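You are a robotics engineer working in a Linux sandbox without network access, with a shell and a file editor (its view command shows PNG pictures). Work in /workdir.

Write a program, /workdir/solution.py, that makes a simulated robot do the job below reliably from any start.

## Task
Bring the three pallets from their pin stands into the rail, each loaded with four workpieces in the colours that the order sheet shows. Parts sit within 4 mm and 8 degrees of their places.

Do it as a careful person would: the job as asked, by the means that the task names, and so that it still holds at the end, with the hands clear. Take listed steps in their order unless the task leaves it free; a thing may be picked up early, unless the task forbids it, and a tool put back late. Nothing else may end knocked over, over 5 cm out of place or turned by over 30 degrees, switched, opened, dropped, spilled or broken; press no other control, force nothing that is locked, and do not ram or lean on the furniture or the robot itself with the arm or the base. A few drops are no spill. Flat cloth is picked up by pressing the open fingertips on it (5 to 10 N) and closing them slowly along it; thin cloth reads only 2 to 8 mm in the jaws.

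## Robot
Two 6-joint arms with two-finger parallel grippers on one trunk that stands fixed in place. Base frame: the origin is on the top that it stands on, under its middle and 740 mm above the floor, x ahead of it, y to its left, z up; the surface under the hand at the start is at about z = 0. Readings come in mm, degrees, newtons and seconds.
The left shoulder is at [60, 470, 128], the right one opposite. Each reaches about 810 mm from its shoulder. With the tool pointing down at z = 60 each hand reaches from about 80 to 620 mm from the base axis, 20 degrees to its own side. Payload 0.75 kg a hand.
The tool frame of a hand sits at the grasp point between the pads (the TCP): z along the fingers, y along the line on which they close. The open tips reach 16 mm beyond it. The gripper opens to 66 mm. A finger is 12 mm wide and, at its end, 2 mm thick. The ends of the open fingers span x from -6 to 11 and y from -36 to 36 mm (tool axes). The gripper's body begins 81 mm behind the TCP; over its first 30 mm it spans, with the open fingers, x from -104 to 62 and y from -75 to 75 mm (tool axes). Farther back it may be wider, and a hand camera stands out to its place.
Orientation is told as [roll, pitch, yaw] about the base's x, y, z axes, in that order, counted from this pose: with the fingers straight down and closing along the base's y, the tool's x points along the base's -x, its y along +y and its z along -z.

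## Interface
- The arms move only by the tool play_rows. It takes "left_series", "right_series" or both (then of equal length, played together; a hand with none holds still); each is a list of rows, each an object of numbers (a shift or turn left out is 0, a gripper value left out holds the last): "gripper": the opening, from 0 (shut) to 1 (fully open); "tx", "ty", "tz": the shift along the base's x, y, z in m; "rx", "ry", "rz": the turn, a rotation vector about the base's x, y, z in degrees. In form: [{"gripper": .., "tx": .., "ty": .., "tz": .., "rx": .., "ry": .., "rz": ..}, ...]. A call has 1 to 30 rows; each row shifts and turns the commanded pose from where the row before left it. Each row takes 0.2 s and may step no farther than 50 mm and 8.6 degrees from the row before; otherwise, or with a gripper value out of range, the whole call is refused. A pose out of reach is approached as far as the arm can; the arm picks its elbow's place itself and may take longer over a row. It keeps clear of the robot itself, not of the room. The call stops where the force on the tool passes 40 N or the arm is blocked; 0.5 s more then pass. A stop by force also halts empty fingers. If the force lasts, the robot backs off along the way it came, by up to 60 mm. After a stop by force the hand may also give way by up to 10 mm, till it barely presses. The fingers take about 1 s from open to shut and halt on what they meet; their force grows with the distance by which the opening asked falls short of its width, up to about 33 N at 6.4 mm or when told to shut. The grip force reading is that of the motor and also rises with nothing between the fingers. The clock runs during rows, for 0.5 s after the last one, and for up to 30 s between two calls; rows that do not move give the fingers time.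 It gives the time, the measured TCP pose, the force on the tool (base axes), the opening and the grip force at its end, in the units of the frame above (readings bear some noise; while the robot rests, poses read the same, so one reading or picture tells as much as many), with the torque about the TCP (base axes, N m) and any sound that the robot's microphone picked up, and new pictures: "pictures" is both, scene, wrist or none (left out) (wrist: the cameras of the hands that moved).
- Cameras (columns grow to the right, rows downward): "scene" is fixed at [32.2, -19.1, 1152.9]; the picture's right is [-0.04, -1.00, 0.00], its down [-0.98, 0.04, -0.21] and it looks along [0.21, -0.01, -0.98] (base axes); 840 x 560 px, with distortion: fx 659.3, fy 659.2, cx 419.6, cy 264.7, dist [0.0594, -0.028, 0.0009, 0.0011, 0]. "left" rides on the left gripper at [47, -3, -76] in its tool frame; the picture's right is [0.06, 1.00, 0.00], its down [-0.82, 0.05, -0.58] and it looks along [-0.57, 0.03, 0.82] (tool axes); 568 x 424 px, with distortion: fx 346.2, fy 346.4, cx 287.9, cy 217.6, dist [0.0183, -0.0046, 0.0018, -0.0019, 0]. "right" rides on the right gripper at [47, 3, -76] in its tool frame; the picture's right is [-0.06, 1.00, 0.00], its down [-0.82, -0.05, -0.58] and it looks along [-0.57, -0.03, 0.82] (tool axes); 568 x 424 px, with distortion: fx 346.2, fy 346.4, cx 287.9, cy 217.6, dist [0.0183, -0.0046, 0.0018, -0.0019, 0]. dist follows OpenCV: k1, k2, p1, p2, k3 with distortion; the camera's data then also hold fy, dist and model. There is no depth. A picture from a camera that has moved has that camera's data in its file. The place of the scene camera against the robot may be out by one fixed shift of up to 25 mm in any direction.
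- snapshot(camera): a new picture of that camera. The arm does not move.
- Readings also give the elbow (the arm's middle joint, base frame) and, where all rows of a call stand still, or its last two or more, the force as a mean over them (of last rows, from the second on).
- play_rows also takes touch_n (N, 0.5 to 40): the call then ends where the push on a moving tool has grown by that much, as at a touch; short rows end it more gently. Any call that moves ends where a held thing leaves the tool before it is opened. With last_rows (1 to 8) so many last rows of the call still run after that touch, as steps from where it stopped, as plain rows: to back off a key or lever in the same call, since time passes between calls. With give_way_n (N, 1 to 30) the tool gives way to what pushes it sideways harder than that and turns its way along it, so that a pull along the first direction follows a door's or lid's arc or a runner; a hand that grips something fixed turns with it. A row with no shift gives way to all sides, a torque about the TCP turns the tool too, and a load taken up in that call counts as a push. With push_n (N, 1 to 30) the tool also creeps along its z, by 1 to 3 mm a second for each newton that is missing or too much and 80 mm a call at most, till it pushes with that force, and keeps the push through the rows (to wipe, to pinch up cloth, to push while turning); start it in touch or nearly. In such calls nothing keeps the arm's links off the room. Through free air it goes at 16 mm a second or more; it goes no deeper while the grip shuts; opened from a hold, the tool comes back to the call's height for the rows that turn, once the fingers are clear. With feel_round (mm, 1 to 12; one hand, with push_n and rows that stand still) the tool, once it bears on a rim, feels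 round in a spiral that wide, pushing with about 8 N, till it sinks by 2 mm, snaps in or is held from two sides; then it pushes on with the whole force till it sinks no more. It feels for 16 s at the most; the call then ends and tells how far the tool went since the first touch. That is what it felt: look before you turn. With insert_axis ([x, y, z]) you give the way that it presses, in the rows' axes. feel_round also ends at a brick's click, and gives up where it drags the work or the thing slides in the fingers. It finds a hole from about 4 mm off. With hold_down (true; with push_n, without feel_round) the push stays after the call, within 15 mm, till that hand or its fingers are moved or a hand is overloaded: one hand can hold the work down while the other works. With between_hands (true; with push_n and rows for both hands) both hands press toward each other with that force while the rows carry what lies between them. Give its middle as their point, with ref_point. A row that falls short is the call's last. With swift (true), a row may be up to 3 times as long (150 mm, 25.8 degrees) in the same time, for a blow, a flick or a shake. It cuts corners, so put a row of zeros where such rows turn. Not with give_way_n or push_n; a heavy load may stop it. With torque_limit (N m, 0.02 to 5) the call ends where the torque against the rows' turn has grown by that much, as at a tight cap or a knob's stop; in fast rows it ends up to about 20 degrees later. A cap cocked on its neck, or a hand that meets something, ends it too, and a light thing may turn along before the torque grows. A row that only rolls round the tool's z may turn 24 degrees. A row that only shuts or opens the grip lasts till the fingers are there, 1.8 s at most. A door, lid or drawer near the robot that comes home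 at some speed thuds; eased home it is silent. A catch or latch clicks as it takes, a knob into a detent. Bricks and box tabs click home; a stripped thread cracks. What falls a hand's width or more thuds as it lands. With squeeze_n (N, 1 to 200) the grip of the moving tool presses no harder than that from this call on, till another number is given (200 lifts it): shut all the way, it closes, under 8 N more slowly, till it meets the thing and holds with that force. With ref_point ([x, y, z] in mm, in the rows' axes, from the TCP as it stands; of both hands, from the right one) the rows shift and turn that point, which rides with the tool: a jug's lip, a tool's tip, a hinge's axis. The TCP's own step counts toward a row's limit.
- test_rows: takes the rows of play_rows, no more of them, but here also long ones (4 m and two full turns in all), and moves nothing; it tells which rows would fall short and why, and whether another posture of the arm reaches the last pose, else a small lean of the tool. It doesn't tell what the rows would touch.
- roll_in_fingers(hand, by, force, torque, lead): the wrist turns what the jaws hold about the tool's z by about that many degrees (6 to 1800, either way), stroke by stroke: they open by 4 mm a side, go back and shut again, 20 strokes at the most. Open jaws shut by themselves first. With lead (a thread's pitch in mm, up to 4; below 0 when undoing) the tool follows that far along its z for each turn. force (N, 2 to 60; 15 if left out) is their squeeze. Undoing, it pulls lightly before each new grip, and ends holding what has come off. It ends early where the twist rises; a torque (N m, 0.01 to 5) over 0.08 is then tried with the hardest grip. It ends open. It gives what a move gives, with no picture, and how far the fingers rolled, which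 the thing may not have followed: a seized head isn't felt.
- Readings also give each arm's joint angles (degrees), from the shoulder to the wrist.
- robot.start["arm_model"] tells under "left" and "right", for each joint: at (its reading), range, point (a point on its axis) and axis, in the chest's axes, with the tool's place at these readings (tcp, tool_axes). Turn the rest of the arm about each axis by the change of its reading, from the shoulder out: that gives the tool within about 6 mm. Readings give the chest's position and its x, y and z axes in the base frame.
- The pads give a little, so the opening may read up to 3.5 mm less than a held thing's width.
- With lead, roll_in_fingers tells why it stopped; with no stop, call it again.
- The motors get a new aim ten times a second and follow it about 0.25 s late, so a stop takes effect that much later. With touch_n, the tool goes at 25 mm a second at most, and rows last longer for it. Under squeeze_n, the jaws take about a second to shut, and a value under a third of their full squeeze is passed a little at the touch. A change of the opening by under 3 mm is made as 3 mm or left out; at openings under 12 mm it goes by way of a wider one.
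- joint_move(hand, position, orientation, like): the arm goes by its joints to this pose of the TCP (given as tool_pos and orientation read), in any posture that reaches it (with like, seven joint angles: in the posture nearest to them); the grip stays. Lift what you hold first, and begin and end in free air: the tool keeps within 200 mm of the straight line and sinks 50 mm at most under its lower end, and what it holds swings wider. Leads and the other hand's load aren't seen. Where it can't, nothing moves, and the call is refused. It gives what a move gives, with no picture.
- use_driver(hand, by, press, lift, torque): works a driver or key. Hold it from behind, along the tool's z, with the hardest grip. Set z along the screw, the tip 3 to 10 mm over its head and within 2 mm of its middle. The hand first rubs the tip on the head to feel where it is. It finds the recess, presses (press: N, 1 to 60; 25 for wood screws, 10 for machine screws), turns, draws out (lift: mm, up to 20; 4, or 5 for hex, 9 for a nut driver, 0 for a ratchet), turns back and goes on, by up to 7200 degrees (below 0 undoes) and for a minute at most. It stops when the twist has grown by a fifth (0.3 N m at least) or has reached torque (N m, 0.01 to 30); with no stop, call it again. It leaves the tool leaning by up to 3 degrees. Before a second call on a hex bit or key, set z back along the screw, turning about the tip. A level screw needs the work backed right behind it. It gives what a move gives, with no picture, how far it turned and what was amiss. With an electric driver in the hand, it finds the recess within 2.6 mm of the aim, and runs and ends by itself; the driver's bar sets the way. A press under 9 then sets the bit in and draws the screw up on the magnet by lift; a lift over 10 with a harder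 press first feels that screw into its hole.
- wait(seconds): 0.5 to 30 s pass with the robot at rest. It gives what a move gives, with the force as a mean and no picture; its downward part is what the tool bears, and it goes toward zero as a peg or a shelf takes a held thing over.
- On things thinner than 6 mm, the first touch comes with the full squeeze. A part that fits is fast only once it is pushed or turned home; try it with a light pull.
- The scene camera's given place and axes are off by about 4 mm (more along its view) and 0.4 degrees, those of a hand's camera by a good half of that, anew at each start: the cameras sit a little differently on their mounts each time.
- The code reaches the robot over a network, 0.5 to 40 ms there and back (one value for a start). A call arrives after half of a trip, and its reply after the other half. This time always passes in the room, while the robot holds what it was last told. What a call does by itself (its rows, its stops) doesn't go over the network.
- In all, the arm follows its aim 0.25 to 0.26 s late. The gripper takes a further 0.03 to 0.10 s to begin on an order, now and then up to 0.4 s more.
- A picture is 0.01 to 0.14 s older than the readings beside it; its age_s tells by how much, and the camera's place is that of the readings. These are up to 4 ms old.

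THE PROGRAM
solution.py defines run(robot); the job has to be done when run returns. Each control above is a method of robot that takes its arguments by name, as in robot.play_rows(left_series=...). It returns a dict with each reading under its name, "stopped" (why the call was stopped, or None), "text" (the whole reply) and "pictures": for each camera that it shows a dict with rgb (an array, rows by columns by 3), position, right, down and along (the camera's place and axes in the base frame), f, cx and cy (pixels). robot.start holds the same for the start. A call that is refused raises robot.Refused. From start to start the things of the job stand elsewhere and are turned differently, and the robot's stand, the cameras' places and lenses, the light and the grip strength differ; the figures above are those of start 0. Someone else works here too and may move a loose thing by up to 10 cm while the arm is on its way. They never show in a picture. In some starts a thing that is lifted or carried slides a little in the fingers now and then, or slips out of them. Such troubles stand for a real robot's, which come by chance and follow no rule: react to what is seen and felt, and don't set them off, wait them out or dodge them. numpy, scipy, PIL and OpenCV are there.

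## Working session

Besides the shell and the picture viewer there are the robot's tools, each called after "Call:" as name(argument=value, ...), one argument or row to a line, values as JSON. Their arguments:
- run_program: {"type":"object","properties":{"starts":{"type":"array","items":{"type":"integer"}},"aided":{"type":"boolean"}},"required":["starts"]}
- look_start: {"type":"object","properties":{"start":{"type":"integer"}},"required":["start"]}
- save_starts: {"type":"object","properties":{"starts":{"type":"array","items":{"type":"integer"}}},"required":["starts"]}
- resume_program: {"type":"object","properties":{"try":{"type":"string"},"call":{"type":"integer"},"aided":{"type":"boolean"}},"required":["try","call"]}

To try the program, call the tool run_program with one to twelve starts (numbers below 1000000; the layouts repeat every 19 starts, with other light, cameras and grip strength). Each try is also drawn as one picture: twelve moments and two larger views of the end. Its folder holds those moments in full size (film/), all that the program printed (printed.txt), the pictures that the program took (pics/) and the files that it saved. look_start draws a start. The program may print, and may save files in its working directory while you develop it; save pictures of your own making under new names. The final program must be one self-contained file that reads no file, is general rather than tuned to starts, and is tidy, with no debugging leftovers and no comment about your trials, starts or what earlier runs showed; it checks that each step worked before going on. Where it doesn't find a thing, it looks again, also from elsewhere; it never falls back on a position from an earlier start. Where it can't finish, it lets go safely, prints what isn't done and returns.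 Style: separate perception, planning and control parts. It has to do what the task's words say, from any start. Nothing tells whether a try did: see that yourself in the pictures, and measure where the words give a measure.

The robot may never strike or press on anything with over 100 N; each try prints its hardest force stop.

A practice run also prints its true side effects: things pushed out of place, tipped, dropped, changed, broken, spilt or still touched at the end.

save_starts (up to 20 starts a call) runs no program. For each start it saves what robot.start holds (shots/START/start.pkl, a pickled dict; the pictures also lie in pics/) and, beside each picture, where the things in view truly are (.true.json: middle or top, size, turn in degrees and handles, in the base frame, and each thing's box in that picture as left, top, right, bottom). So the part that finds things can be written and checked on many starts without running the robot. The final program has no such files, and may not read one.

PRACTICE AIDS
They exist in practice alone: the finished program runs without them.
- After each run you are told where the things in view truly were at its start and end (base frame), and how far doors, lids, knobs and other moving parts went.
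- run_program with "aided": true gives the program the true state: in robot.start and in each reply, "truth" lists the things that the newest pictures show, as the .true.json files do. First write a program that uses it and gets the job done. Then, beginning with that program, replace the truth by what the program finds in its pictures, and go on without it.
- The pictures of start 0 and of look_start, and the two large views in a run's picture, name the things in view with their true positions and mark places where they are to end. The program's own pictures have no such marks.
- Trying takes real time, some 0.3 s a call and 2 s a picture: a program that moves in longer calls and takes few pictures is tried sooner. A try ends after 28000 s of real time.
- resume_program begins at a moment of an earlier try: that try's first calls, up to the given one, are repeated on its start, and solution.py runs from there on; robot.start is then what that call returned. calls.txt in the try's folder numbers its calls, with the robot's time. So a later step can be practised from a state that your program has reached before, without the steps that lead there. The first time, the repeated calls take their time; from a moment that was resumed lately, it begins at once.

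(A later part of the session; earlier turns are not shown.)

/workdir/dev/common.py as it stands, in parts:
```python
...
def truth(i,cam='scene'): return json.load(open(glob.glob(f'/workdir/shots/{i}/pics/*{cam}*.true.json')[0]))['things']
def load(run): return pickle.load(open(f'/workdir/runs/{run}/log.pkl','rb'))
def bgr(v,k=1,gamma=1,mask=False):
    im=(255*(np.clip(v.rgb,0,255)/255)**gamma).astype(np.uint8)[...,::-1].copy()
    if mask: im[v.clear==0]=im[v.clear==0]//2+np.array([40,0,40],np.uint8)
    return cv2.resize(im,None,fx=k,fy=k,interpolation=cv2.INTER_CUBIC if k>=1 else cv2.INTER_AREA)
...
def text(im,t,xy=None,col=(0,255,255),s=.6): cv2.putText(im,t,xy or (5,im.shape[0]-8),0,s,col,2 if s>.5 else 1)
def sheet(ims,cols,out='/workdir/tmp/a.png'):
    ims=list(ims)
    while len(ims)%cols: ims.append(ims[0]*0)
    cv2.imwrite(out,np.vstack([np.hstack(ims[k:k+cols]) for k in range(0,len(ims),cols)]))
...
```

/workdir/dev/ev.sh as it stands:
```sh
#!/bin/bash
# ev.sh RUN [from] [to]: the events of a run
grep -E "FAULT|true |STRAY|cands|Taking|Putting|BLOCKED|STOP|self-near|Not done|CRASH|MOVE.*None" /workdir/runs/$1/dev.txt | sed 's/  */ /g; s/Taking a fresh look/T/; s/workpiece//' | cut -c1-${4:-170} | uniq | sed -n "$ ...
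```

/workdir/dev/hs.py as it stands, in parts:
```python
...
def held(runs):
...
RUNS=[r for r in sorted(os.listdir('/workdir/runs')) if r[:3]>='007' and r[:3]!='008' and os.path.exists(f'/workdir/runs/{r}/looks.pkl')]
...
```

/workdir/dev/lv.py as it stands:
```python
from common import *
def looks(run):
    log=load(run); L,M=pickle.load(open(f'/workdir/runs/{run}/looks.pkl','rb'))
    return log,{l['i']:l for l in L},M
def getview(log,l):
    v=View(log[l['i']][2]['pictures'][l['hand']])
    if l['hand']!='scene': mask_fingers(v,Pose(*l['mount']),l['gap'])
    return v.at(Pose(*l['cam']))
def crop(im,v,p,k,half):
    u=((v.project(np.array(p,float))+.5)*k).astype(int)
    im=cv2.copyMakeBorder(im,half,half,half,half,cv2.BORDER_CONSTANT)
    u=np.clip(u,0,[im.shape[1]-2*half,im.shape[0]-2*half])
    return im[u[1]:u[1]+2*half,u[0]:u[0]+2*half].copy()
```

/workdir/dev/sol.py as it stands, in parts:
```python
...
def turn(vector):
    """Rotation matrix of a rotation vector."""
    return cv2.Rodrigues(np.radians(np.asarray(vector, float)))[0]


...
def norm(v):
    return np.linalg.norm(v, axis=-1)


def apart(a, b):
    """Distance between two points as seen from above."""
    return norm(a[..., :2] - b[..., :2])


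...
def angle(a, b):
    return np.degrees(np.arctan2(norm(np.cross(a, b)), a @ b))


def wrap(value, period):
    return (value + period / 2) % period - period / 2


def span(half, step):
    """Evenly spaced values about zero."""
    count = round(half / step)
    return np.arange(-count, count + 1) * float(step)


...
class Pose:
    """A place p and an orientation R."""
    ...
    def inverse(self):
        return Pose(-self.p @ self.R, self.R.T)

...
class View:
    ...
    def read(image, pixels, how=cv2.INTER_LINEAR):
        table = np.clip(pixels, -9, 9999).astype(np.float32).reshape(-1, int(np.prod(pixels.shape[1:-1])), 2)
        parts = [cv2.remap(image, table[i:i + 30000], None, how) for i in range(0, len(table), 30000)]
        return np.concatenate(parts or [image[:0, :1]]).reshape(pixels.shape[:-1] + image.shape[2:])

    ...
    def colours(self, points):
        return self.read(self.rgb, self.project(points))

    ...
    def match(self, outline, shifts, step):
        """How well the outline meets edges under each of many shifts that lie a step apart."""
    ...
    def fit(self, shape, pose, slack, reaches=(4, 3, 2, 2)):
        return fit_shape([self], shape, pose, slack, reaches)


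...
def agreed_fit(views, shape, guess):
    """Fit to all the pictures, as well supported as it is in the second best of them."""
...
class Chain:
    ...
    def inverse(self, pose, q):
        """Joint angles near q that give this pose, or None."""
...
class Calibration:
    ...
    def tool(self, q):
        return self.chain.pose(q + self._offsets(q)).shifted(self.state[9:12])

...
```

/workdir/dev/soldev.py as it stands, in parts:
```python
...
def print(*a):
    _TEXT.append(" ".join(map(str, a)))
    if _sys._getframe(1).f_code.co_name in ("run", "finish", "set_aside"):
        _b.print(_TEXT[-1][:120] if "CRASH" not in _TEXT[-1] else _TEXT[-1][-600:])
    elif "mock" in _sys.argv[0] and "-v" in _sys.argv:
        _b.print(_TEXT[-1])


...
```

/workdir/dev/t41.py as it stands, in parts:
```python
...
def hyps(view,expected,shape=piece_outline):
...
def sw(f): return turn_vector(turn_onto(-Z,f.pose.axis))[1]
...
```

```bash
cd /workdir/dev; for r in $(ls ../runs | grep -E "^(007|009|010)"); do echo $r $(grep -c BLOCKED ../runs/$r/dev.txt 2>/dev/null) $(grep BLOCKED ../runs/$r/dev.txt 2>/dev/null| sed 's/ t.*//; s/\[//'); done; sed -n '/^\[715 /,/^\[765 /p' ../runs/010_start4/dev.txt | sed 's/  */ /g' | cut -c1-150 | head -70
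```

```text
007_start0
007_start14
007_start6
009_start1 0
009_start13 0
009_start17 0
009_start2 0
009_start4 0
009_start7 0
009_start8 0
010_start0 1 437
010_start13 3 332 342 472
010_start4 13 237 376 582 594 604 614 627 638 668 729 739 749 761
[715 t1617] mv pick l [ 168.7 69.4 65.1] left [ 0.7 -0.1 0.5] rot 0.2 gap 54.0 
[716 t1619] mv pick l [ 168.7 69.4 53.1] left [ 0.3 0.0 0.1] rot 0.1 gap 54.0 
[717 t1621] mv creep l [ 168.7 69.4 32.1] left [-0.2 -0.3 -0.5] rot 0.2 gap 54.0 F [0.3, -2.0, 3.2]
[718 t1622] grip 0 38.9
[719 t1625] mv travel l [ 168.9 69.8 106.1] left [ 0.7 -0.7 1.9] rot 0.3 gap 38.9 
[720 t1627] mv travel l [ 257.2 35.8 106.1] left [-1.0 0.5 0.0] rot 0.2 gap 38.9 
[721 t1628] cal look True [-0.2 0.0 -0.0] [-1.0 -1.0 0.0] /10
[721 t1628] look measure_load left cpu 0.1
[721 t1628] held_thing measure_load [ 2.0 0.3 17.2] yaw -44.8 tilt 178.6 sup 0.69 seen 0.71 cpu 0.2
[721 t1628] settle_pallet measure_pocket [ 271.5 22.5 2.6] yaw 0.3 tilt 0.0 sup 0.84 seen 0.85 cpu 0.0
[722 t1630] mv lower l [ 245.2 48.0 65.2] left [ 0.1 -0.2 -0.6] rot 0.4 gap 38.9 
[723 t1631] mv lower l [ 245.2 48.0 58.2] left [ 1.0 0.2 0.1] rot 0.2 gap 38.9 
[724 t1633] mv lower l [ 245.2 48.0 52.2] left [-0.7 -1.5 0.2] rot 0.3 gap 38.9 
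[725 t1634] mv settle l [ 245.2 48.0 51.7] left [ 0.6 -0.8 1.4] rot 0.3 gap 38.9 
[726 t1635] mv settle l [ 245.2 48.0 51.7] left [ 0.6 -0.7 1.4] rot 0.3 gap 38.9 
[727 t1636] mv settle l [ 245.2 48.0 51.7] left [ 1.5 0.4 -0.0] rot 0.3 gap 38.9 
[728 t1638] mv creep l [ 245.2 48.0 43.8] left [ 0.1 2.3 -5.4] rot 0.5 gap 38.9 F [-0.6, -1.2, 10.4]
[729 t1639] mv creep l [ 245.2 48.0 39.8] left [-0.5 3.3 -8.9] rot 0.9 gap 38.9 F [0.0, -1.1, 14.7]
[729 t1639] BLOCKED
[730 t1641] mv travel l [ 245.7 44.7 106.6] left [-2.0 0.4 2.8] rot 0.4 gap 38.9 
[731 t1643] mv travel l [ 255.8 37.4 106.6] left [ 0.2 -0.2 1.4] rot 0.1 gap 38.9 
[732 t1644] cal look True [-0.3 0.0 0.0] [-1.0 -1.0 -0.0] /10
[732 t1644] look measure_load left cpu 0.0
[732 t1644] held_thing measure_load [ 2.4 0.4 15.8] yaw -44.8 tilt 178.2 sup 0.63 seen 0.71 cpu 0.1
[732 t1644] settle_pallet measure_pocket [ 271.5 22.4 2.5] yaw 0.3 tilt 0.0 sup 0.81 seen 0.89 cpu 0.0
[733 t1646] mv lower l [ 245.4 47.7 63.7] left [ 0.1 1.4 -0.6] rot 0.4 gap 38.9 
[734 t1647] mv lower l [ 245.4 47.7 56.7] left [ 0.8 0.3 -2.1] rot 0.2 gap 38.9 
[735 t1649] mv lower l [ 245.4 47.7 50.7] left [ 1.0 -0.7 0.1] rot 0.2 gap 38.9 
[736 t1650] mv settle l [ 245.4 47.7 50.2] left [ 0.4 -1.5 0.2] rot 0.3 gap 38.9 
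[737 t1651] mv settle l [ 245.4 47.7 50.2] left [ 0.2 -1.1 -0.2] rot 0.4 gap 38.9 
[738 t1652] mv settle l [ 245.4 47.7 50.2] left [ 0.5 1.4 0.1] rot 0.3 gap 38.9 
[739 t1654] mv creep l [ 245.4 47.7 42.3] left [-0.3 1.9 -6.6] rot 0.4 gap 38.9 F [-0.5, -0.6, 10.6]
[739 t1654] BLOCKED
[740 t1656] mv travel l [ 245.8 45.8 105.0] left [-0.8 -0.0 -1.1] rot 0.2 gap 38.9 
[741 t1657] mv travel l [ 256.0 37.1 105.4] left [ 1.9 -0.3 1.8] rot 0.3 gap 38.9 
[742 t1658] cal look True [-0.5 0.0 0.2] [-1.0 -1.0 -1.0] /10
[742 t1658] look measure_load left cpu 0.1
[742 t1658] held_thing measure_load [ 3.0 0.8 14.2] yaw -44.9 tilt 178.9 sup 0.61 seen 0.67 cpu 0.2
[742 t1658] settle_pallet measure_pocket [ 271.8 22.4 2.5] yaw 0.4 tilt 0.1 sup 0.79 seen 0.90 cpu 0.0
[743 t1660] mv lower l [ 247.9 46.7 62.1] left [ 1.2 0.3 -1.0] rot 0.2 gap 38.9 
[744 t1662] mv lower l [ 247.9 46.7 55.1] left [ 0.8 -0.0 -0.6] rot 0.3 gap 38.9 
[745 t1663] mv lower l [ 247.9 46.7 49.1] left [-2.1 0.2 -0.0] rot 0.3 gap 38.9 
[746 t1664] mv settle l [ 247.9 46.7 48.6] left [-2.1 0.2 -0.5] rot 0.3 gap 38.9 
[747 t1666] mv settle l [ 247.9 46.7 48.6] left [-1.5 -0.8 -0.5] rot 0.2 gap 38.9 
[748 t1667] mv settle l [ 247.9 46.7 48.6] left [-1.4 -0.9 -0.6] rot 0.2 gap 38.9 
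[749 t1668] mv creep l [ 247.9 46.7 40.7] left [-1.5 0.2 -8.3] rot 0.4 gap 38.9 F [0.0, -0.4, 15.1]
[749 t1668] BLOCKED
[750 t1670] mv travel l [ 249.4 46.5 103.4] left [ 2.0 0.2 1.1] rot 0.4 gap 38.9 
[751 t1672] mv travel l [ 256.5 36.1 103.5] left [ 0.7 -0.0 2.1] rot 0.2 gap 38.9 
[752 t1672] cal look True [-0.3 0.0 0.0] [-1.0 -0.0 0.0] /10
[752 t1672] look measure_load left cpu 0.0
[752 t1672] held_thing measure_load [-1.4 0.9 17.2] yaw -43.7 tilt 160.7 sup 0.71 seen 0.70 cpu 0.1
[752 t1672] settle_pallet measure_pocket [ 271.7 22.5 2.6] yaw 0.4 tilt 0.0 sup 0.77 seen 0.88 cpu 0.0
[753 t1678] mv lower l [ 245.9 46.3 64.6] left [-2.6 0.1 -0.4] rot 0.2 gap 38.9 
[754 t1679] mv lower l [ 245.9 46.3 57.6] left [ 1.8 0.4 0.9] rot 0.3 gap 38.9 
[755 t1680] mv lower l [ 245.9 46.3 51.6] left [ 0.3 -1.3 -0.0] rot 0.2 gap 38.9 
[756 t1682] mv settle l [ 245.9 46.3 51.1] left [ 0.3 -1.0 0.7] rot 0.3 gap 38.9 
[757 t1683] mv settle l [ 245.9 46.3 51.1] left [-0.1 1.5 -0.6] rot 0.2 gap 38.9 
[758 t1684] mv settle l [ 245.9 46.3 51.1] left [ 0.7 0.9 -0.7] rot 0.3 gap 38.9 
[759 t1685] mv creep l [ 245.9 46.3 43.2] left [-2.4 -0.5 -3.2] rot 0.6 gap 38.9 F [2.4, -1.9, 7.8]
[760 t1686] mv creep l [ 245.9 46.3 40.0] left [-2.6 -0.4 -6.2] rot 0.4 gap 38.9 F [4.5, -3.1, 9.7]
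[761 t1688] mv creep l [ 245.9 46.3 37.8] left [-2.8 -0.4 -8.4] rot 0.9 gap 38.9 F [5.1, -6.3, 12.9]
[761 t1688] BLOCKED
[762 t1690] mv travel l [ 248.7 46.7 106.1] left [ 1.0 0.4 -0.6] rot 0.3 gap 38.9 
[763 t1692] mv travel l [ 257.0 35.5 100.8] left [-0.2 -2.4 3.4] rot 0.7 gap 38.9 
[764 t1693] cal look True [ 0.2 0.0 0.1] [-1.0 -0.0 -1.0] /10
[764 t1693] look measure_load left cpu 0.0
[764 t1693] held_thing measure_load [ 2.2 0.1 17.5] yaw -45.4 tilt 177.6 sup 0.82 seen 0.69 cpu 0.1
[764 t1693] settle_pallet measure_pocket [ 271.4 22.5 3.3] yaw 0.7 tilt 0.0 sup 0.70 seen 0.54 cpu 0.0
[765 t1698] mv lower l [ 244.9 50.0 66.2] left [-0.7 2.7 -3.3] rot 0.5 gap 38.9 
```

```bash
cd /workdir/dev; cat > t42.py <<'EOF'
from hs import *
import re
rows=[]
for run in ['010_start0','010_start13','010_start4']:
    log,L,M=looks(run); txt=open(f'/workdir/runs/{run}/dev.txt').read().split('\n')
    blocked=[int(l[1:].split()[0]) for l in txt if 'BLOCKED' in l]
    for k,l in enumerate(txt):
        m=re.match(r'\[(\d+) t\d+\]\s+held_thing \w+ \[(.*)\] yaw (\S+) tilt (\S+) sup (\S+)',l)
        if not m: continue
        m2=re.match(r'\[(\d+) t\d+\]\s+settle_pallet measure_pocket \[(.*)\] yaw (\S+) tilt (\S+) sup (\S+)',txt[k+1])
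        if not m2: continue
        i=int(m[1]); tool=Pose(*L[i]['tool']); piece=tool@np.array(m[2].split(),float); pal=np.array(m2[2].split(),float)
        T=log[i][2]['truth']
        tp=[t for t in T if 'workpiece' in t['name'] and t['centre'][2]>60]
        tl=sorted([t for t in T if 'pallet' in t['name'] and 'stand' not in t['name']],key=lambda t:apart(np.array(t['centre']),pal))
        if not tp or not tl: continue
        tv=np.array(tp[0]['centre'])-np.array(tl[0]['centre'])+[0,0,28]
        e=(piece-pal)-tv
        b=[x for x in blocked if 0<x-i<12]
        et=tool.R.T@e
        print(run[4:],i,L[i]['hand'][0],tp[0]['name'][:18].ljust(18),'yaw %3.0f'%tool.yaw,'sw %2.0f'%(180-float(m[4])),'err',e.round(1),'tool',et.round(1),'dyaw %.1f'%wrap(float(m2[3])-tl[0]['yaw'],90),'BLOCK' if b else '')
print(T[0])
EOF
python t42.py | sed 's/  */ /g'
```

```text
start0 136 r tall red workpiece yaw 45 sw 2 err [-0.40 0.40 1.10] tool [-0.00 0.60 -1.10] dyaw 0.1 
start0 209 l tall silver workpi yaw 45 sw 1 err [-0.10 -0.50 1.10] tool [ 0.40 -0.30 -1.10] dyaw -0.1 
start0 250 l tall red workpiece yaw -45 sw 1 err [-0.10 0.50 0.70] tool [ 0.40 0.30 -0.70] dyaw 0.0 
start0 271 l tall black workpie yaw -45 sw 0 err [-0.20 -0.20 0.20] tool [ 0.00 -0.30 -0.20] dyaw 0.0 
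start0 331 r tall black workpie yaw -46 sw 2 err [ 1.30 -0.90 -0.50] tool [-1.50 0.30 0.50] dyaw -0.3 
start0 353 r tall red workpiece yaw -45 sw 2 err [ 0.30 -0.30 0.70] tool [-0.40 -0.00 -0.70] dyaw -0.3 
start0 388 r tall silver workpi yaw 45 sw 16 err [ 3.60 3.10 -3.70] tool [-4.80 -0.40 3.60] dyaw -0.3 
start0 408 r tall silver workpi yaw -45 sw 2 err [ 0.30 0.50 0.10] tool [ 0.20 0.50 -0.10] dyaw 0.3 
start0 429 l tall black workpie yaw 45 sw 20 err [ 5.00 4.70 -1.30] tool [-6.80 -0.20 1.30] dyaw 0.3 BLOCK
start0 440 l tall black workpie yaw 30 sw 24 err [ 2.70 2.30 -3.90] tool [-4.70 0.70 2.40] dyaw -0.2 
start0 470 l tall black workpie yaw 44 sw 19 err [-0.70 0.10 0.70] tool [ 0.20 0.60 -0.80] dyaw -0.3 
start0 489 l tall silver workpi yaw -45 sw 0 err [ 0.30 -0.10 -1.00] tool [-0.30 0.10 1.00] dyaw -0.1 
start0 510 l tall black workpie yaw 45 sw 1 err [-0.50 0.00 0.00] tool [ 0.30 0.40 -0.00] dyaw -0.1 
start13 162 l tall silver workpi yaw 45 sw 1 err [ 0.50 -0.20 1.30] tool [-0.20 -0.40 -1.30] dyaw 0.1 
start13 224 l tall black workpie yaw -45 sw 1 err [ 1.10 -0.60 -0.90] tool [-1.20 0.40 0.90] dyaw 0.1 
start13 255 l tall red workpiece yaw 45 sw 1 err [ 0.20 -0.70 0.50] tool [ 0.40 -0.60 -0.50] dyaw 0.0 
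start13 274 l tall silver workpi yaw -45 sw 1 err [-0.60 -0.90 0.80] tool [-0.20 -1.00 -0.80] dyaw 0.0 
start13 324 l tall black workpie yaw 45 sw 9 err [-0.10 -0.20 -0.50] tool [ 0.20 -0.00 0.50] dyaw 0.2 BLOCK
start13 335 l tall black workpie yaw 45 sw 11 err [ 0.20 -0.20 0.40] tool [-0.10 -0.30 -0.40] dyaw 0.2 BLOCK
start13 361 r tall red workpiece yaw 46 sw 1 err [-0.30 -0.10 2.00] tool [ 0.30 0.10 -2.00] dyaw -0.3 
start13 381 r tall black workpie yaw -45 sw 1 err [ 0.20 -0.60 0.60] tool [-0.60 -0.30 -0.60] dyaw -0.3 
start13 408 r tall red workpiece yaw -45 sw 1 err [ 0.30 -0.20 -0.00] tool [-0.40 0.00 0.00] dyaw -0.1 
start13 447 r tall silver workpi yaw 45 sw 1 err [-0.30 -0.60 0.60] tool [ 0.70 -0.20 -0.60] dyaw -0.1 
start13 467 r tall black workpie yaw 45 sw 21 err [ 2.10 3.10 9.40] tool [-3.40 0.60 -9.50] dyaw 0.4 BLOCK
start13 476 r tall black workpie yaw 45 sw 29 err [-0.40 0.50 5.40] tool [ 1.80 0.70 -5.10] dyaw 0.3 
start13 499 r tall black workpie yaw 46 sw 2 err [-0.00 0.40 0.40] tool [-0.30 0.30 -0.40] dyaw 0.6 
start4 125 l tall silver workpi yaw 45 sw 2 err [-0.00 0.10 1.40] tool [-0.10 0.10 -1.40] dyaw 0.0 
start4 184 l tall red workpiece yaw -44 sw 3 err [ 0.70 0.10 1.00] tool [-0.40 0.60 -1.00] dyaw -0.3 
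start4 232 l tall black workpie yaw -45 sw 8 err [ 0.60 -0.70 -0.60] tool [-0.90 -0.10 0.70] dyaw -0.4 BLOCK
start4 262 l tall black workpie yaw -44 sw 2 err [ 1.10 0.10 -0.30] tool [-0.70 0.90 0.30] dyaw -0.2 
start4 281 l tall red workpiece yaw 45 sw 1 err [ 0.60 0.00 -0.30] tool [-0.40 -0.40 0.30] dyaw -0.5 
start4 349 r tall red workpiece yaw 46 sw 0 err [ 0.00 0.20 1.80] tool [-0.10 0.20 -1.80] dyaw 0.2 
start4 370 r tall black workpie yaw -45 sw 2 err [ 1.00 -0.30 0.50] tool [-0.90 0.40 -0.50] dyaw 0.1 BLOCK
start4 421 r tall black workpie yaw -45 sw 2 err [ 1.00 -0.60 0.30] tool [-1.10 0.30 -0.30] dyaw 0.1 
start4 444 r tall red workpiece yaw -45 sw 2 err [ 0.40 0.10 0.10] tool [-0.20 0.40 -0.10] dyaw 0.1 
start4 463 r tall silver workpi yaw 45 sw 2 err [-0.50 -0.40 0.50] tool [ 0.60 0.10 -0.50] dyaw 0.4 
start4 576 l tall silver workpi yaw -45 sw 21 err [ 1.60 -2.10 6.30] tool [-2.50 -0.30 -6.30] dyaw 0.2 BLOCK
start4 586 l tall silver workpi yaw -45 sw 2 err [ 1.00 -0.80 -1.40] tool [-1.70 0.20 0.80] dyaw 0.2 BLOCK
start4 597 l tall silver workpi yaw -45 sw 4 err [ 0.90 -0.80 0.50] tool [-1.20 0.00 -0.40] dyaw 0.2 BLOCK
start4 607 l tall silver workpi yaw -45 sw 17 err [ 1.70 -2.10 -1.00] tool [-2.70 -0.30 1.20] dyaw 0.3 BLOCK
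start4 617 l tall silver workpi yaw -45 sw 17 err [ 1.80 -1.60 -3.70] tool [-3.30 0.10 2.90] dyaw 0.2 BLOCK
start4 630 l tall silver workpi yaw -45 sw 18 err [ 2.10 -2.60 -4.00] tool [-4.40 -0.30 2.80] dyaw 0.1 BLOCK
start4 662 r tall black workpie yaw 45 sw 1 err [-0.20 0.20 0.60] tool [ 0.00 0.30 -0.60] dyaw 0.4 BLOCK
start4 672 r tall black workpie yaw 45 sw 2 err [-0.60 -0.40 0.50] tool [ 0.70 0.10 -0.40] dyaw 0.6 
start4 698 r tall silver workpi yaw -45 sw 2 err [ 0.30 -0.70 0.50] tool [-0.70 -0.30 -0.50] dyaw 0.5 
start4 721 l tall silver workpi yaw -45 sw 1 err [ 0.60 -0.60 1.20] tool [-0.80 0.00 -1.20] dyaw 0.3 BLOCK
start4 732 l tall silver workpi yaw -45 sw 2 err [ 0.10 -0.10 1.80] tool [-0.20 0.00 -1.80] dyaw 0.3 BLOCK
start4 742 l tall silver workpi yaw -45 sw 1 err [ 0.10 0.40 3.90] tool [ 0.10 0.40 -3.90] dyaw 0.4 BLOCK
start4 752 l tall silver workpi yaw -45 sw 19 err [ 3.30 -2.90 0.70] tool [-4.40 0.30 -0.70] dyaw 0.4 BLOCK
start4 764 l tall silver workpi yaw -45 sw 2 err [ 0.30 -0.80 -0.80] tool [-1.00 -0.40 0.50] dyaw 0.7 
start4 783 l tall black workpie yaw 45 sw 1 err [-1.00 -1.00 0.60] tool [ 1.40 0.10 -0.50] dyaw 0.4 
{'name': 'practice pallet', 'centre': [259.0, 148.0, 31.0], 'size': [104.0, 104.0, 56.0], 'yaw': -90.0, 'tilt': 0, 'foot_top_z': [3.0, 59.0]}
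```

```bash
cd /workdir/dev; cat > t43.py <<'EOF'
from hs import *
log=load('010_start4')
for i in list(range(720,750))+list(range(660,680))+list(range(368,380)):
    T=log[i][2].get('truth',[])
    print(i,[(t['name'][5:8],t['centre'],t['tilt']) for t in T if 'workpiece' in t['name'] and t['centre'][2]>24], [ (t['centre'],t['yaw']) for t in T if t['name']=='practice pallet'][:3] if i in(721,662,370) else '')
EOF
python t43.py
```

```text
720 [('sil', [246.0, 35.0, 88.0], 0)] 
721 [('sil', [246.0, 35.0, 88.0], 0)] [([259.0, 148.0, 31.0], -90.0), ([261.0, 20.0, 31.0], -90.0), ([259.0, -99.0, 31.0], -91.0)]
722 [('sil', [233.0, 47.0, 48.0], 2)] 
723 [('sil', [232.0, 47.0, 41.0], 1)] 
724 [('sil', [234.0, 48.0, 35.0], 1)] 
725 [('sil', [232.0, 48.0, 33.0], 1)] 
726 [('sil', [232.0, 48.0, 33.0], 1)] 
727 [('sil', [231.0, 47.0, 34.0], 1)] 
728 [('sil', [233.0, 45.0, 32.0], 1)] 
729 [('sil', [233.0, 44.0, 31.0], 1)] 
730 [('sil', [236.0, 44.0, 86.0], 1)] 
731 [('sil', [244.0, 37.0, 88.0], 0)] 
732 [('sil', [244.0, 37.0, 88.0], 0)] 
733 [('sil', [233.0, 45.0, 47.0], 1)] 
734 [('sil', [232.0, 46.0, 42.0], 1)] 
735 [('sil', [232.0, 47.0, 33.0], 1)] 
736 [('sil', [233.0, 48.0, 33.0], 1)] 
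737 [('sil', [233.0, 48.0, 33.0], 1)] 
738 [('sil', [233.0, 45.0, 33.0], 1)] 
739 [('sil', [233.0, 45.0, 32.0], 1)] 
740 [('sil', [235.0, 45.0, 89.0], 1)] 
741 [('sil', [242.0, 37.0, 86.0], 0)] 
742 [('sil', [242.0, 37.0, 86.0], 0)] 
743 [('sil', [235.0, 46.0, 46.0], 1)] 
744 [('sil', [235.0, 46.0, 38.0], 0)] 
745 [('sil', [238.0, 46.0, 32.0], 0)] 
746 [('sil', [238.0, 46.0, 32.0], 0)] 
747 [('sil', [237.0, 47.0, 32.0], 1)] 
748 [('sil', [237.0, 47.0, 32.0], 1)] 
749 [('sil', [237.0, 46.0, 31.0], 1)] 
660 [('bla', [355.0, -349.0, 85.0], 1)] 
661 [('bla', [244.0, 3.0, 85.0], 1)] 
662 [('bla', [244.0, 3.0, 85.0], 1)] [([259.0, 148.0, 31.0], -90.0), ([261.0, 20.0, 31.0], -90.0), ([259.0, -99.0, 31.0], -91.0)]
663 [('bla', [234.0, -6.0, 50.0], 1)] 
664 [('bla', [233.0, -6.0, 41.0], 1)] 
665 [('bla', [233.0, -7.0, 34.0], 2)] 
666 [('bla', [233.0, -7.0, 33.0], 1)] 
667 [('bla', [234.0, -4.0, 31.0], 1)] 
668 [('bla', [234.0, -4.0, 31.0], 1)] 
669 [('bla', [235.0, -6.0, 83.0], 1)] 
670 [('bla', [235.0, -6.0, 88.0], 1)] 
671 [('bla', [245.0, 4.0, 90.0], 1)] 
672 [('bla', [245.0, 4.0, 90.0], 1)] 
673 [('bla', [235.0, -5.0, 51.0], 1)] 
674 [('bla', [233.0, -8.0, 38.0], 2)] 
675 [('bla', [233.0, -6.0, 34.0], 1)] 
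676 [('bla', [233.0, -6.0, 34.0], 1)] 
677 [('bla', [233.0, -8.0, 34.0], 2)] 
678 [('bla', [235.0, -6.0, 35.0], 2)] 
679 [('bla', [235.0, -6.0, 29.0], 1)] 
368 [('bla', [350.0, -414.0, 89.0], 0)] 
369 [('bla', [242.0, -86.0, 86.0], 2)] 
370 [('bla', [242.0, -86.0, 86.0], 2)] [([259.0, 148.0, 31.0], -90.0), ([395.0, 26.0, 88.0], -92.0), ([259.0, -99.0, 31.0], -91.0)]
371 [('bla', [230.0, -69.0, 50.0], 1)] 
372 [('bla', [230.0, -70.0, 40.0], 1)] 
373 [('bla', [230.0, -70.0, 36.0], 1)] 
374 [('bla', [231.0, -70.0, 34.0], 1)] 
375 [('bla', [232.0, -69.0, 32.0], 1)] 
376 [('bla', [232.0, -68.0, 32.0], 1)] 
377 [('bla', [233.0, -69.0, 88.0], 1)] 
378 [('bla', [232.0, -70.0, 90.0], 0)] 
379 [('bla', [231.0, -73.0, 26.0], 17)] 
```

```bash
cd /workdir/dev; ./ev.sh 010_start0 | tail -42 | cut -c1-150; python - <<'EOF'
from hs import *
for run in ['010_start0','010_start13','010_start4']:
    log=load(run); seen=set()
    pals=None
    for i,(n,k,o) in enumerate(log):
        T=o.get('truth',[])
        P=[t for t in T if t['name']=='practice pallet']
        for t in T:
            if 'workpiece' in t['name'] and 5<t['tilt']<175 and t['centre'][2]<50 and n in('snapshot','note'):
                key=(t['name'],tuple(np.round(np.array(t['centre'])/4)),round(t['tilt']/4))
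                if key in seen: continue
                seen.add(key)
                p=min(P,key=lambda p:apart(np.array(p['centre']),np.array(t['centre'])))
                print(run,i,t['name'][5:10],t['centre'],t['tilt'],'yaw',t['yaw'],'rel',np.array(t['centre'])-p['centre'], t['size'])
EOF
```

```text
[550 t1147] STRAY red [ 294.3 230.1 27.9] 3 cpu 2.4 [ 294.0 229.9 28.2] tilt 40
T: there is no room for the left hand
 cands [ 294.0 230.0 28.0] t40 s0.87; [ 289.0 250.0 18.0] t63 s0.40; [ 314.0 236.0 26.0] t46 s0.35;
[558 t1173] STRAY red [ 294.0 229.9 28.2] 3 cpu 2.3 [ 294.1 229.9 28.1] tilt 40
T: there is no room for the left hand
 cands [ 294.0 230.0 28.0] t39 s0.86; [ 285.0 246.0 36.0] t81 s0.48; [ 273.0 232.0 35.0] t69 s0.31; [ 304.0 247.0 16.0] t50 s0.30;
[566 t1199] STRAY red [ 294.1 229.9 28.1] 3 cpu 2.2 [ 294.0 230.2 28.3] tilt 39
T: the fingers do not get down round the red piece
T: the red piece is not where it was
 cands [ 294.0 230.0 28.0] t39 s0.87; [ 275.0 243.0 40.0] t97 s0.38; [ 315.0 235.0 9.0] t50 s0.36; [ 305.0 218.0 39.0] t52 s0.31;
[591 t1263] STRAY red [ 294.0 230.4 21.6] 3 cpu 2.2 [ 293.9 229.9 28.3] tilt 39
T: the fingers do not get down round the red piece
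T: the red piece is not where it was
 cands [ 294.0 230.0 28.0] t40 s0.83; [ 301.0 253.0 21.0] t103 s0.43; [ 287.0 245.0 32.0] t97 s0.40; [ 306.0 219.0 41.0] t50 s0.33;
[614 t1326] STRAY red [ 294.0 230.4 21.6] 3 cpu 2.5 [ 294.0 230.1 28.2] tilt 40
T: the fingers do not get down round the red piece
T: the red piece is not where it was
 cands [ 294.0 230.0 28.0] t39 s0.86; [ 276.0 243.0 51.0] t12 s0.39; [ 318.0 239.0 17.0] t60 s0.29; [ 299.0 247.0 39.0] t83 s0.21;
[639 t1392] STRAY red [ 294.0 230.4 21.6] 3 cpu 2.3 [ 294.3 230.1 27.9] tilt 39
T: there is no room for the left hand
 cands [ 294.0 230.0 28.0] t40 s0.86; [ 286.0 249.0 31.0] t91 s0.45; [ 309.0 234.0 30.0] t54 s0.27;
[647 t1418] STRAY red [ 294.3 230.1 27.9] 3 cpu 2.3 [ 294.2 230.2 28.1] tilt 40
T: there is no room for the left hand
 cands [ 294.0 230.0 28.0] t40 s0.86; [ 275.0 244.0 40.0] t98 s0.40; [ 296.0 248.0 25.0] t91 s0.29; [ 315.0 237.0 13.0] t52 s0.28;
[655 t1444] STRAY red [ 294.2 230.2 28.1] 3 cpu 2.4 [ 294.3 230.1 28.0] tilt 40
T: there is no room for the left hand
 cands [ 294.0 230.0 28.0] t40 s0.85; [ 276.0 243.0 51.0] t59 s0.38; [ 309.0 236.0 15.0] t82 s0.34;
[663 t1471] STRAY red [ 294.3 230.1 28.0] 3 cpu 2.5 [ 294.2 230.0 28.0] tilt 40
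T: there is no room for the left hand
 cands [ 294.0 230.0 28.0] t39 s0.86; [ 307.0 252.0 9.0] t62 s0.50; [ 286.0 246.0 34.0] t97 s0.39; [ 315.0 237.0 12.0] t52 s0.30;
[671 t1497] STRAY red [ 294.2 230.0 28.0] 3 cpu 2.9 [ 294.3 230.0 27.5] tilt 39
T: there is no room for the left hand
 cands [ 294.0 230.0 28.0] t39 s0.85; [ 301.0 244.0 41.0] t50 s0.36; [ 274.0 244.0 38.0] t94 s0.35; [ 311.0 232.0 32.0] t47 s0.35;
[679 t1524] STRAY red [ 294.3 230.0 27.5] 3 cpu 3.1 [ 294.3 230.0 28.0] tilt 39
T: there is no room for the left hand
 cands [ 294.0 230.0 28.0] t39 s0.86; [ 283.0 247.0 32.0] t14 s0.43; [ 300.0 244.0 43.0] t50 s0.35; [ 311.0 219.0 33.0] t43 s0.30;
[687 t1551] STRAY red [ 294.3 230.0 28.0] 3 cpu 2.9 [ 294.4 230.1 27.6] tilt 39
T: there is no room for the left hand
 cands [ 294.0 230.0 28.0] t39 s0.80; [ 306.0 246.0 32.0] t52 s0.41; [ 271.0 239.0 42.0] t74 s0.40; [ 306.0 220.0 41.0] t49 s0.38;
[695 t1578] STRAY red [ 294.4 230.1 27.6] 3 cpu 2.4 [ 294.0 230.1 28.0] tilt 39
T: there is no room for the left hand
Not done: red in the back left pocket of the left bay.
010_start0 158 black [235.0, -24.0, 28.0] 58 yaw 38.0 rel [-25.00  26.00  -3.00] [40.0, 40.0, 30.0]
010_start0 198 silve [306.0, 392.0, 24.0] 90 yaw 120.0 rel [ 47.00 193.00  -7.00] [40.0, 40.0, 30.0]
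010_start0 293 red w [286.0, 226.0, 27.0] 41 yaw 166.0 rel [27.00 27.00 -4.00] [40.0, 40.0, 30.0]
010_start0 377 silve [340.0, -127.0, 18.0] 172 yaw 70.0 rel [ 79.00 -77.00 -13.00] [40.0, 40.0, 30.0]
010_start0 455 black [233.0, 45.0, 27.0] 40 yaw 140.0 rel [-26.00 -28.00  -4.00] [40.0, 40.0, 30.0]
010_start13 300 black [286.0, 54.0, 28.0] 32 yaw 55.0 rel [26.00 27.00 -3.00] [40.0, 40.0, 30.0]
010_start13 429 silve [272.0, -207.0, 20.0] 90 yaw -61.0 rel [  10.00 -109.00  -11.00] [40.0, 40.0, 30.0]
010_start4 147 red w [233.0, 175.0, 28.0] 32 yaw 101.0 rel [-26.00  27.00  -3.00] [40.0, 40.0, 30.0]
010_start4 209 black [266.0, 278.0, 23.0] 149 yaw -71.0 rel [  7.00 130.00  -8.00] [40.0, 40.0, 30.0]
010_start4 308 red w [233.0, -125.0, 28.0] 42 yaw 36.0 rel [-27.00 -27.00  -3.00] [40.0, 40.0, 30.0]
010_start4 381 black [231.0, -73.0, 26.0] 17 yaw 83.0 rel [-28.00  26.00  -5.00] [40.0, 40.0, 30.0]
```

```bash
cd /workdir/dev; python - <<'EOF'
from hs import *
import os
print(Counter(t['name'] for t in truth(0)))
for run in sorted(os.listdir('../runs')):
    if run<'006' or not os.path.exists(f'../runs/{run}/log.pkl'): continue
    log=load(run); n=0; picks=0
    for i,(nm,k,o) in enumerate(log):
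        h='left' if 'left_series' in k else 'right'
        if nm=='play_rows' and k[h+'_series'][0].get('gripper')==0 and o[h+'_finger_gap']>10: picks+=1
        if o.get('stopped') and 'left the' in o['stopped']:
            prev=next(log[j][2] for j in range(i-1,0,-1) if h+'_finger_gap' in log[j][2])
            T=[(t['name'][5:10],t['centre'],t['tilt']) for t in o.get('truth',[]) if ('workp' in t['name'] or t['name']=='practice pallet') and (t['tilt']>3 or apart(np.array(t['centre']),np.array(o[h+'_tool_pos']))<25)]
            print('   ',run,i,h,'gap before',prev[h+'_finger_gap'],'from',prev[h+'_tool_pos'],'at',o[h+'_tool_pos'],T, re.findall('[^.\n]*(?:thud|sound|heard)[^.\n]*',o['text']))
    print(run,'calls',len(log),'picks',picks)
EOF
```

```text
Counter({'tall red workpiece': 4, 'tall silver workpiece': 4, 'tall black workpiece': 4, 'practice pallet': 3, 'green centre cap': 1})
007_start0 calls 375 picks 16
007_start14 calls 420 picks 16
007_start6 calls 406 picks 19
009_start1 calls 169 picks 6
    009_start13 119 right gap before 38.7 from [289.2, -416.9, 33.0] at [289.5, -415.6, 99.9] [] []
009_start13 calls 483 picks 18
009_start17 calls 404 picks 16
    009_start2 25 right gap before 15.1 from [263.7, -100.6, 130.5] at [262.2, -100.7, 102.9] [] []
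009_start2 calls 361 picks 16
009_start4 calls 358 picks 16
009_start7 calls 374 picks 17
    009_start8 117 right gap before 38.6 from [347.0, -377.0, 34.3] at [347.3, -377.4, 76.8] [] []
    009_start8 231 left gap before 38.6 from [261.9, 366.4, 35.6] at [262.1, 366.2, 88.8] [] []
009_start8 calls 398 picks 17
010_start0 calls 697 picks 23
    010_start13 198 left gap before 38.7 from [281.5, 417.6, 36.3] at [280.4, 416.6, 106.6] [('black', [279.0, 422.0, 19.0], 0)] []
    010_start13 244 left gap before 38.7 from [151.4, 68.1, 123.9] at [164.5, 67.9, 111.2] [('red w', [149.0, 142.0, 15.0], 180)] []
    010_start13 427 right gap before 39.0 from [278.1, -271.9, 106.9] at [296.5, -67.8, 100.3] [('red w', [287.0, 178.0, 21.0], 180), ('silve', [272.0, -207.0, 20.0], 90)] []
010_start13 calls 694 picks 22
010_start4 calls 819 picks 24
```

```bash
cd /workdir/dev; cat > ex.py <<'EOF'
"""dataset of examined pieces: view, pose found, true tilt (None if unknown)"""
from lv import *
import re,os
from hs import RUNS
def examined(runs):
  for run in runs:
    log,L,M=looks(run); f=f'/workdir/runs/{run}/dev.txt'
    if not os.path.exists(f): f=f'/workdir/runs/{run}/printed.txt'
    txt=open(f).read().split('\n')
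    for k,l in enumerate(txt):
        m=re.match(r'\[(\d+) t\d+\]\s+fit locate_piece \[(.*)\] yaw (\S+) tilt (\S+) sup (\S+)',l)
        if not m or float(m[5])<0.58 or float(m[4])>3: continue
        m2=next((x for x in (re.match(r'\[(\d+) t\d+\]\s+miss (\S+) (\w+)',t) for t in txt[k+1:k+4]) if x),None)
        if not m2: continue
        i=int(m[1]); p=np.array(m[2].split(),float)
        T=sorted([t for t in log[i][2].get('truth',[]) if 'workpiece' in t['name']],key=lambda t:apart(np.array(t['centre']),p))
        yield dict(run=run,i=i,view=getview(log,L[i]),kind=m2[3],pose=Pose(p),sunk=m2[2]!='inf',true=T[0]['tilt'] if T else None)
if __name__=='__main__':
    ims=[]; c=Counter()
    for d in examined([r for r in RUNS if r[:3]=='010']):
        key=(d['kind'],d['true']>90,d['sunk']); c[key]+=1
        if c[key]<=(2 if not d['sunk'] else 1):
            v=d['view']; im=crop(bgr(v,2,.7),v,d['pose'].p+[0,0,5],2,120); text(im,f"{d['run'][9:]}:{d['i']} {d['true']}",s=.5); ims.append((key,im))
    print(c); sheet([im for k,im in sorted(ims,key=lambda x:x[0])],6)
EOF
python ex.py
```

```text
Counter({('black', False, False): 18, ('silver', False, False): 13, ('red', False, False): 12, ('black', False, True): 12, ('red', False, True): 9, ('silver', False, True): 9, ('red', True, False): 2, ('red', True, True): 2, ('silver', True, False): 2, ('silver', True, True): 2})
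```

View /workdir/tmp/a.png

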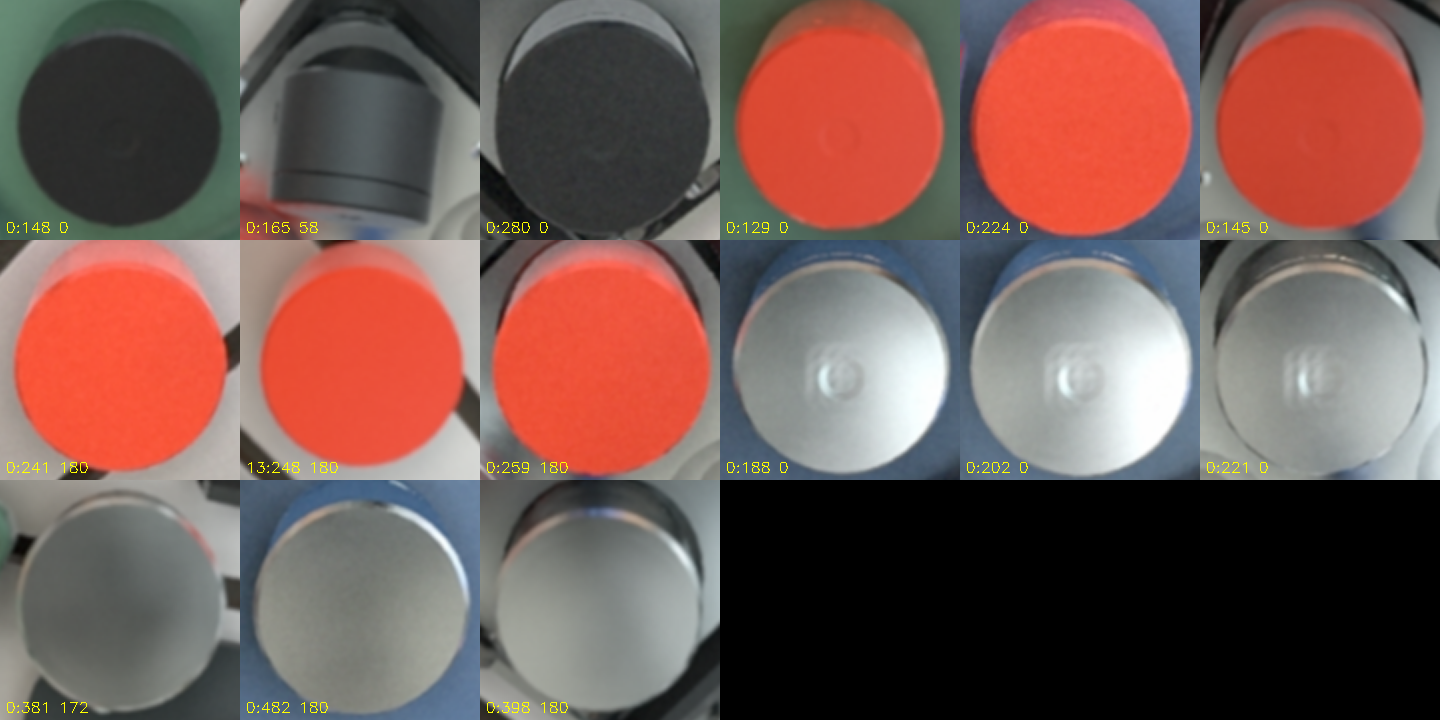

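```bash
cd /workdir/dev; cat > t44.py <<'EOF'
from lv import *
import re
ims=[]
def unwrap(v,pose):
    eye=pose.inverse()@v.pose.p; a0=np.arctan2(eye[1],eye[0])
    a=a0+np.radians(span(60,1)); z=-span(18,.2)
    P=np.stack([20*np.cos(a)[None]+0*z[:,None],20*np.sin(a)[None]+0*z[:,None],z[:,None]+0*a[None]],-1)
    return v.colours(pose@P), angle(eye,Z), norm(eye)
for run in ['010_start0','010_start13','010_start4']:
    log,L,M=looks(run); txt=open(f'/workdir/runs/{run}/dev.txt').read().split('\n'); seen=set()
    for l in txt:
        m=re.match(r'\[(\d+) t\d+\]\s+STRAY (red|black|silver) \[(.*?)\] (\d) cpu \S+ \[(.*)\] tilt (\S+)',l)
        if not m or float(m[6])<25: continue
        i=int(m[1]); p=np.array(m[5].split(),float); key=tuple((p/10).round())
        if key in seen: continue
        seen.add(key)
        views=[getview(log,L[j]) for j in sorted(j for j in L if j<=i)[-int(m[4]):]]
        f=max((agreed_fit(views,piece_outline,Pose(p,turn(turn(Z*h)@Y*float(m[6])))) for h in range(0,360,20)),key=lambda f:f.support)
        T=sorted([t for t in log[i][2].get('truth',[]) if 'workpiece' in t['name']],key=lambda t:apart(np.array(t['centre']),p))
        for v in views:
            pose=v.fit(piece_outline,f.pose,[1,1,1,.3,.3,.3],(2,2)).pose
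            im,a,d=unwrap(v,pose); im=(255*(np.clip(im,0,255)/255)**.7).astype(np.uint8)[...,::-1].copy()
            text(im,f"{a:.0f} d{d:.0f} T{T[0]['tilt']}",s=.4); ims.append(im)
print(len(ims)); sheet(ims,12)
EOF
python t44.py
```

```text
18
```

View /workdir/tmp/a.png

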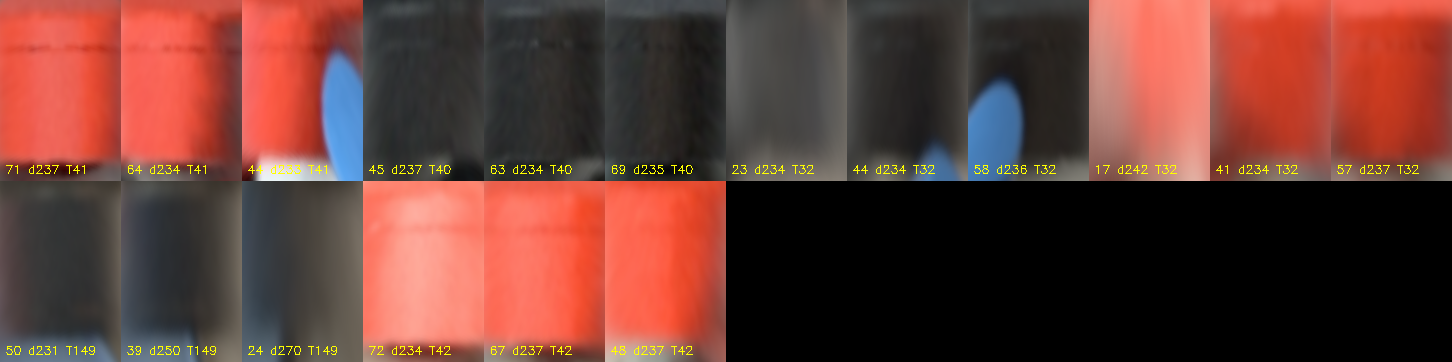

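```bash
cd /workdir/dev; cat > t45.py <<'EOF'
from hs import *
from t41 import hyps,nominal,sw,n
def unwrap(v,pose,half=40):
    eye=pose.inverse()@v.pose.p; a0=np.arctan2(eye[1],eye[0])
    a=a0+np.radians(span(half,1)); z=-span(18,.2)
    P=np.stack([20*np.cos(a)[None]+0*z[:,None],20*np.sin(a)[None]+0*z[:,None],z[:,None]+0*a[None]],-1)
    return v.colours(pose@P), angle(eye,Z), norm(eye)
if __name__=='__main__':
  ims=[]; c=Counter(); S=[]
  for d in held(RUNS):
    v=d['view']; A,B=hyps(v,nominal); f=max(A+B,key=lambda f:f.support*n(v,f)-.3*abs(sw(f)))
    up=d['true'] is None or d['true']<90
    S.append((d['run'],d['i'],d['kind'],up,f.pose.p,f.pose.R))
    key=(d['kind'],up,d['run']); c[key]+=1
    if c[key]>(1 if up else 3): continue
    im,a,dd=unwrap(v,f.pose); im=(255*(np.clip(im,0,255)/255)**.7).astype(np.uint8)[...,::-1].copy()
    text(im,f"{a:.0f} {'up' if up else 'DOWN'}",s=.4); ims.append((key,im))
  pickle.dump(S,open('/workdir/tmp/heldfits.pkl','wb'))
  print(len(ims)); sheet([im for k,im in sorted(ims,key=lambda x:x[0])],15)
EOF
python t45.py
```

```text
41
```

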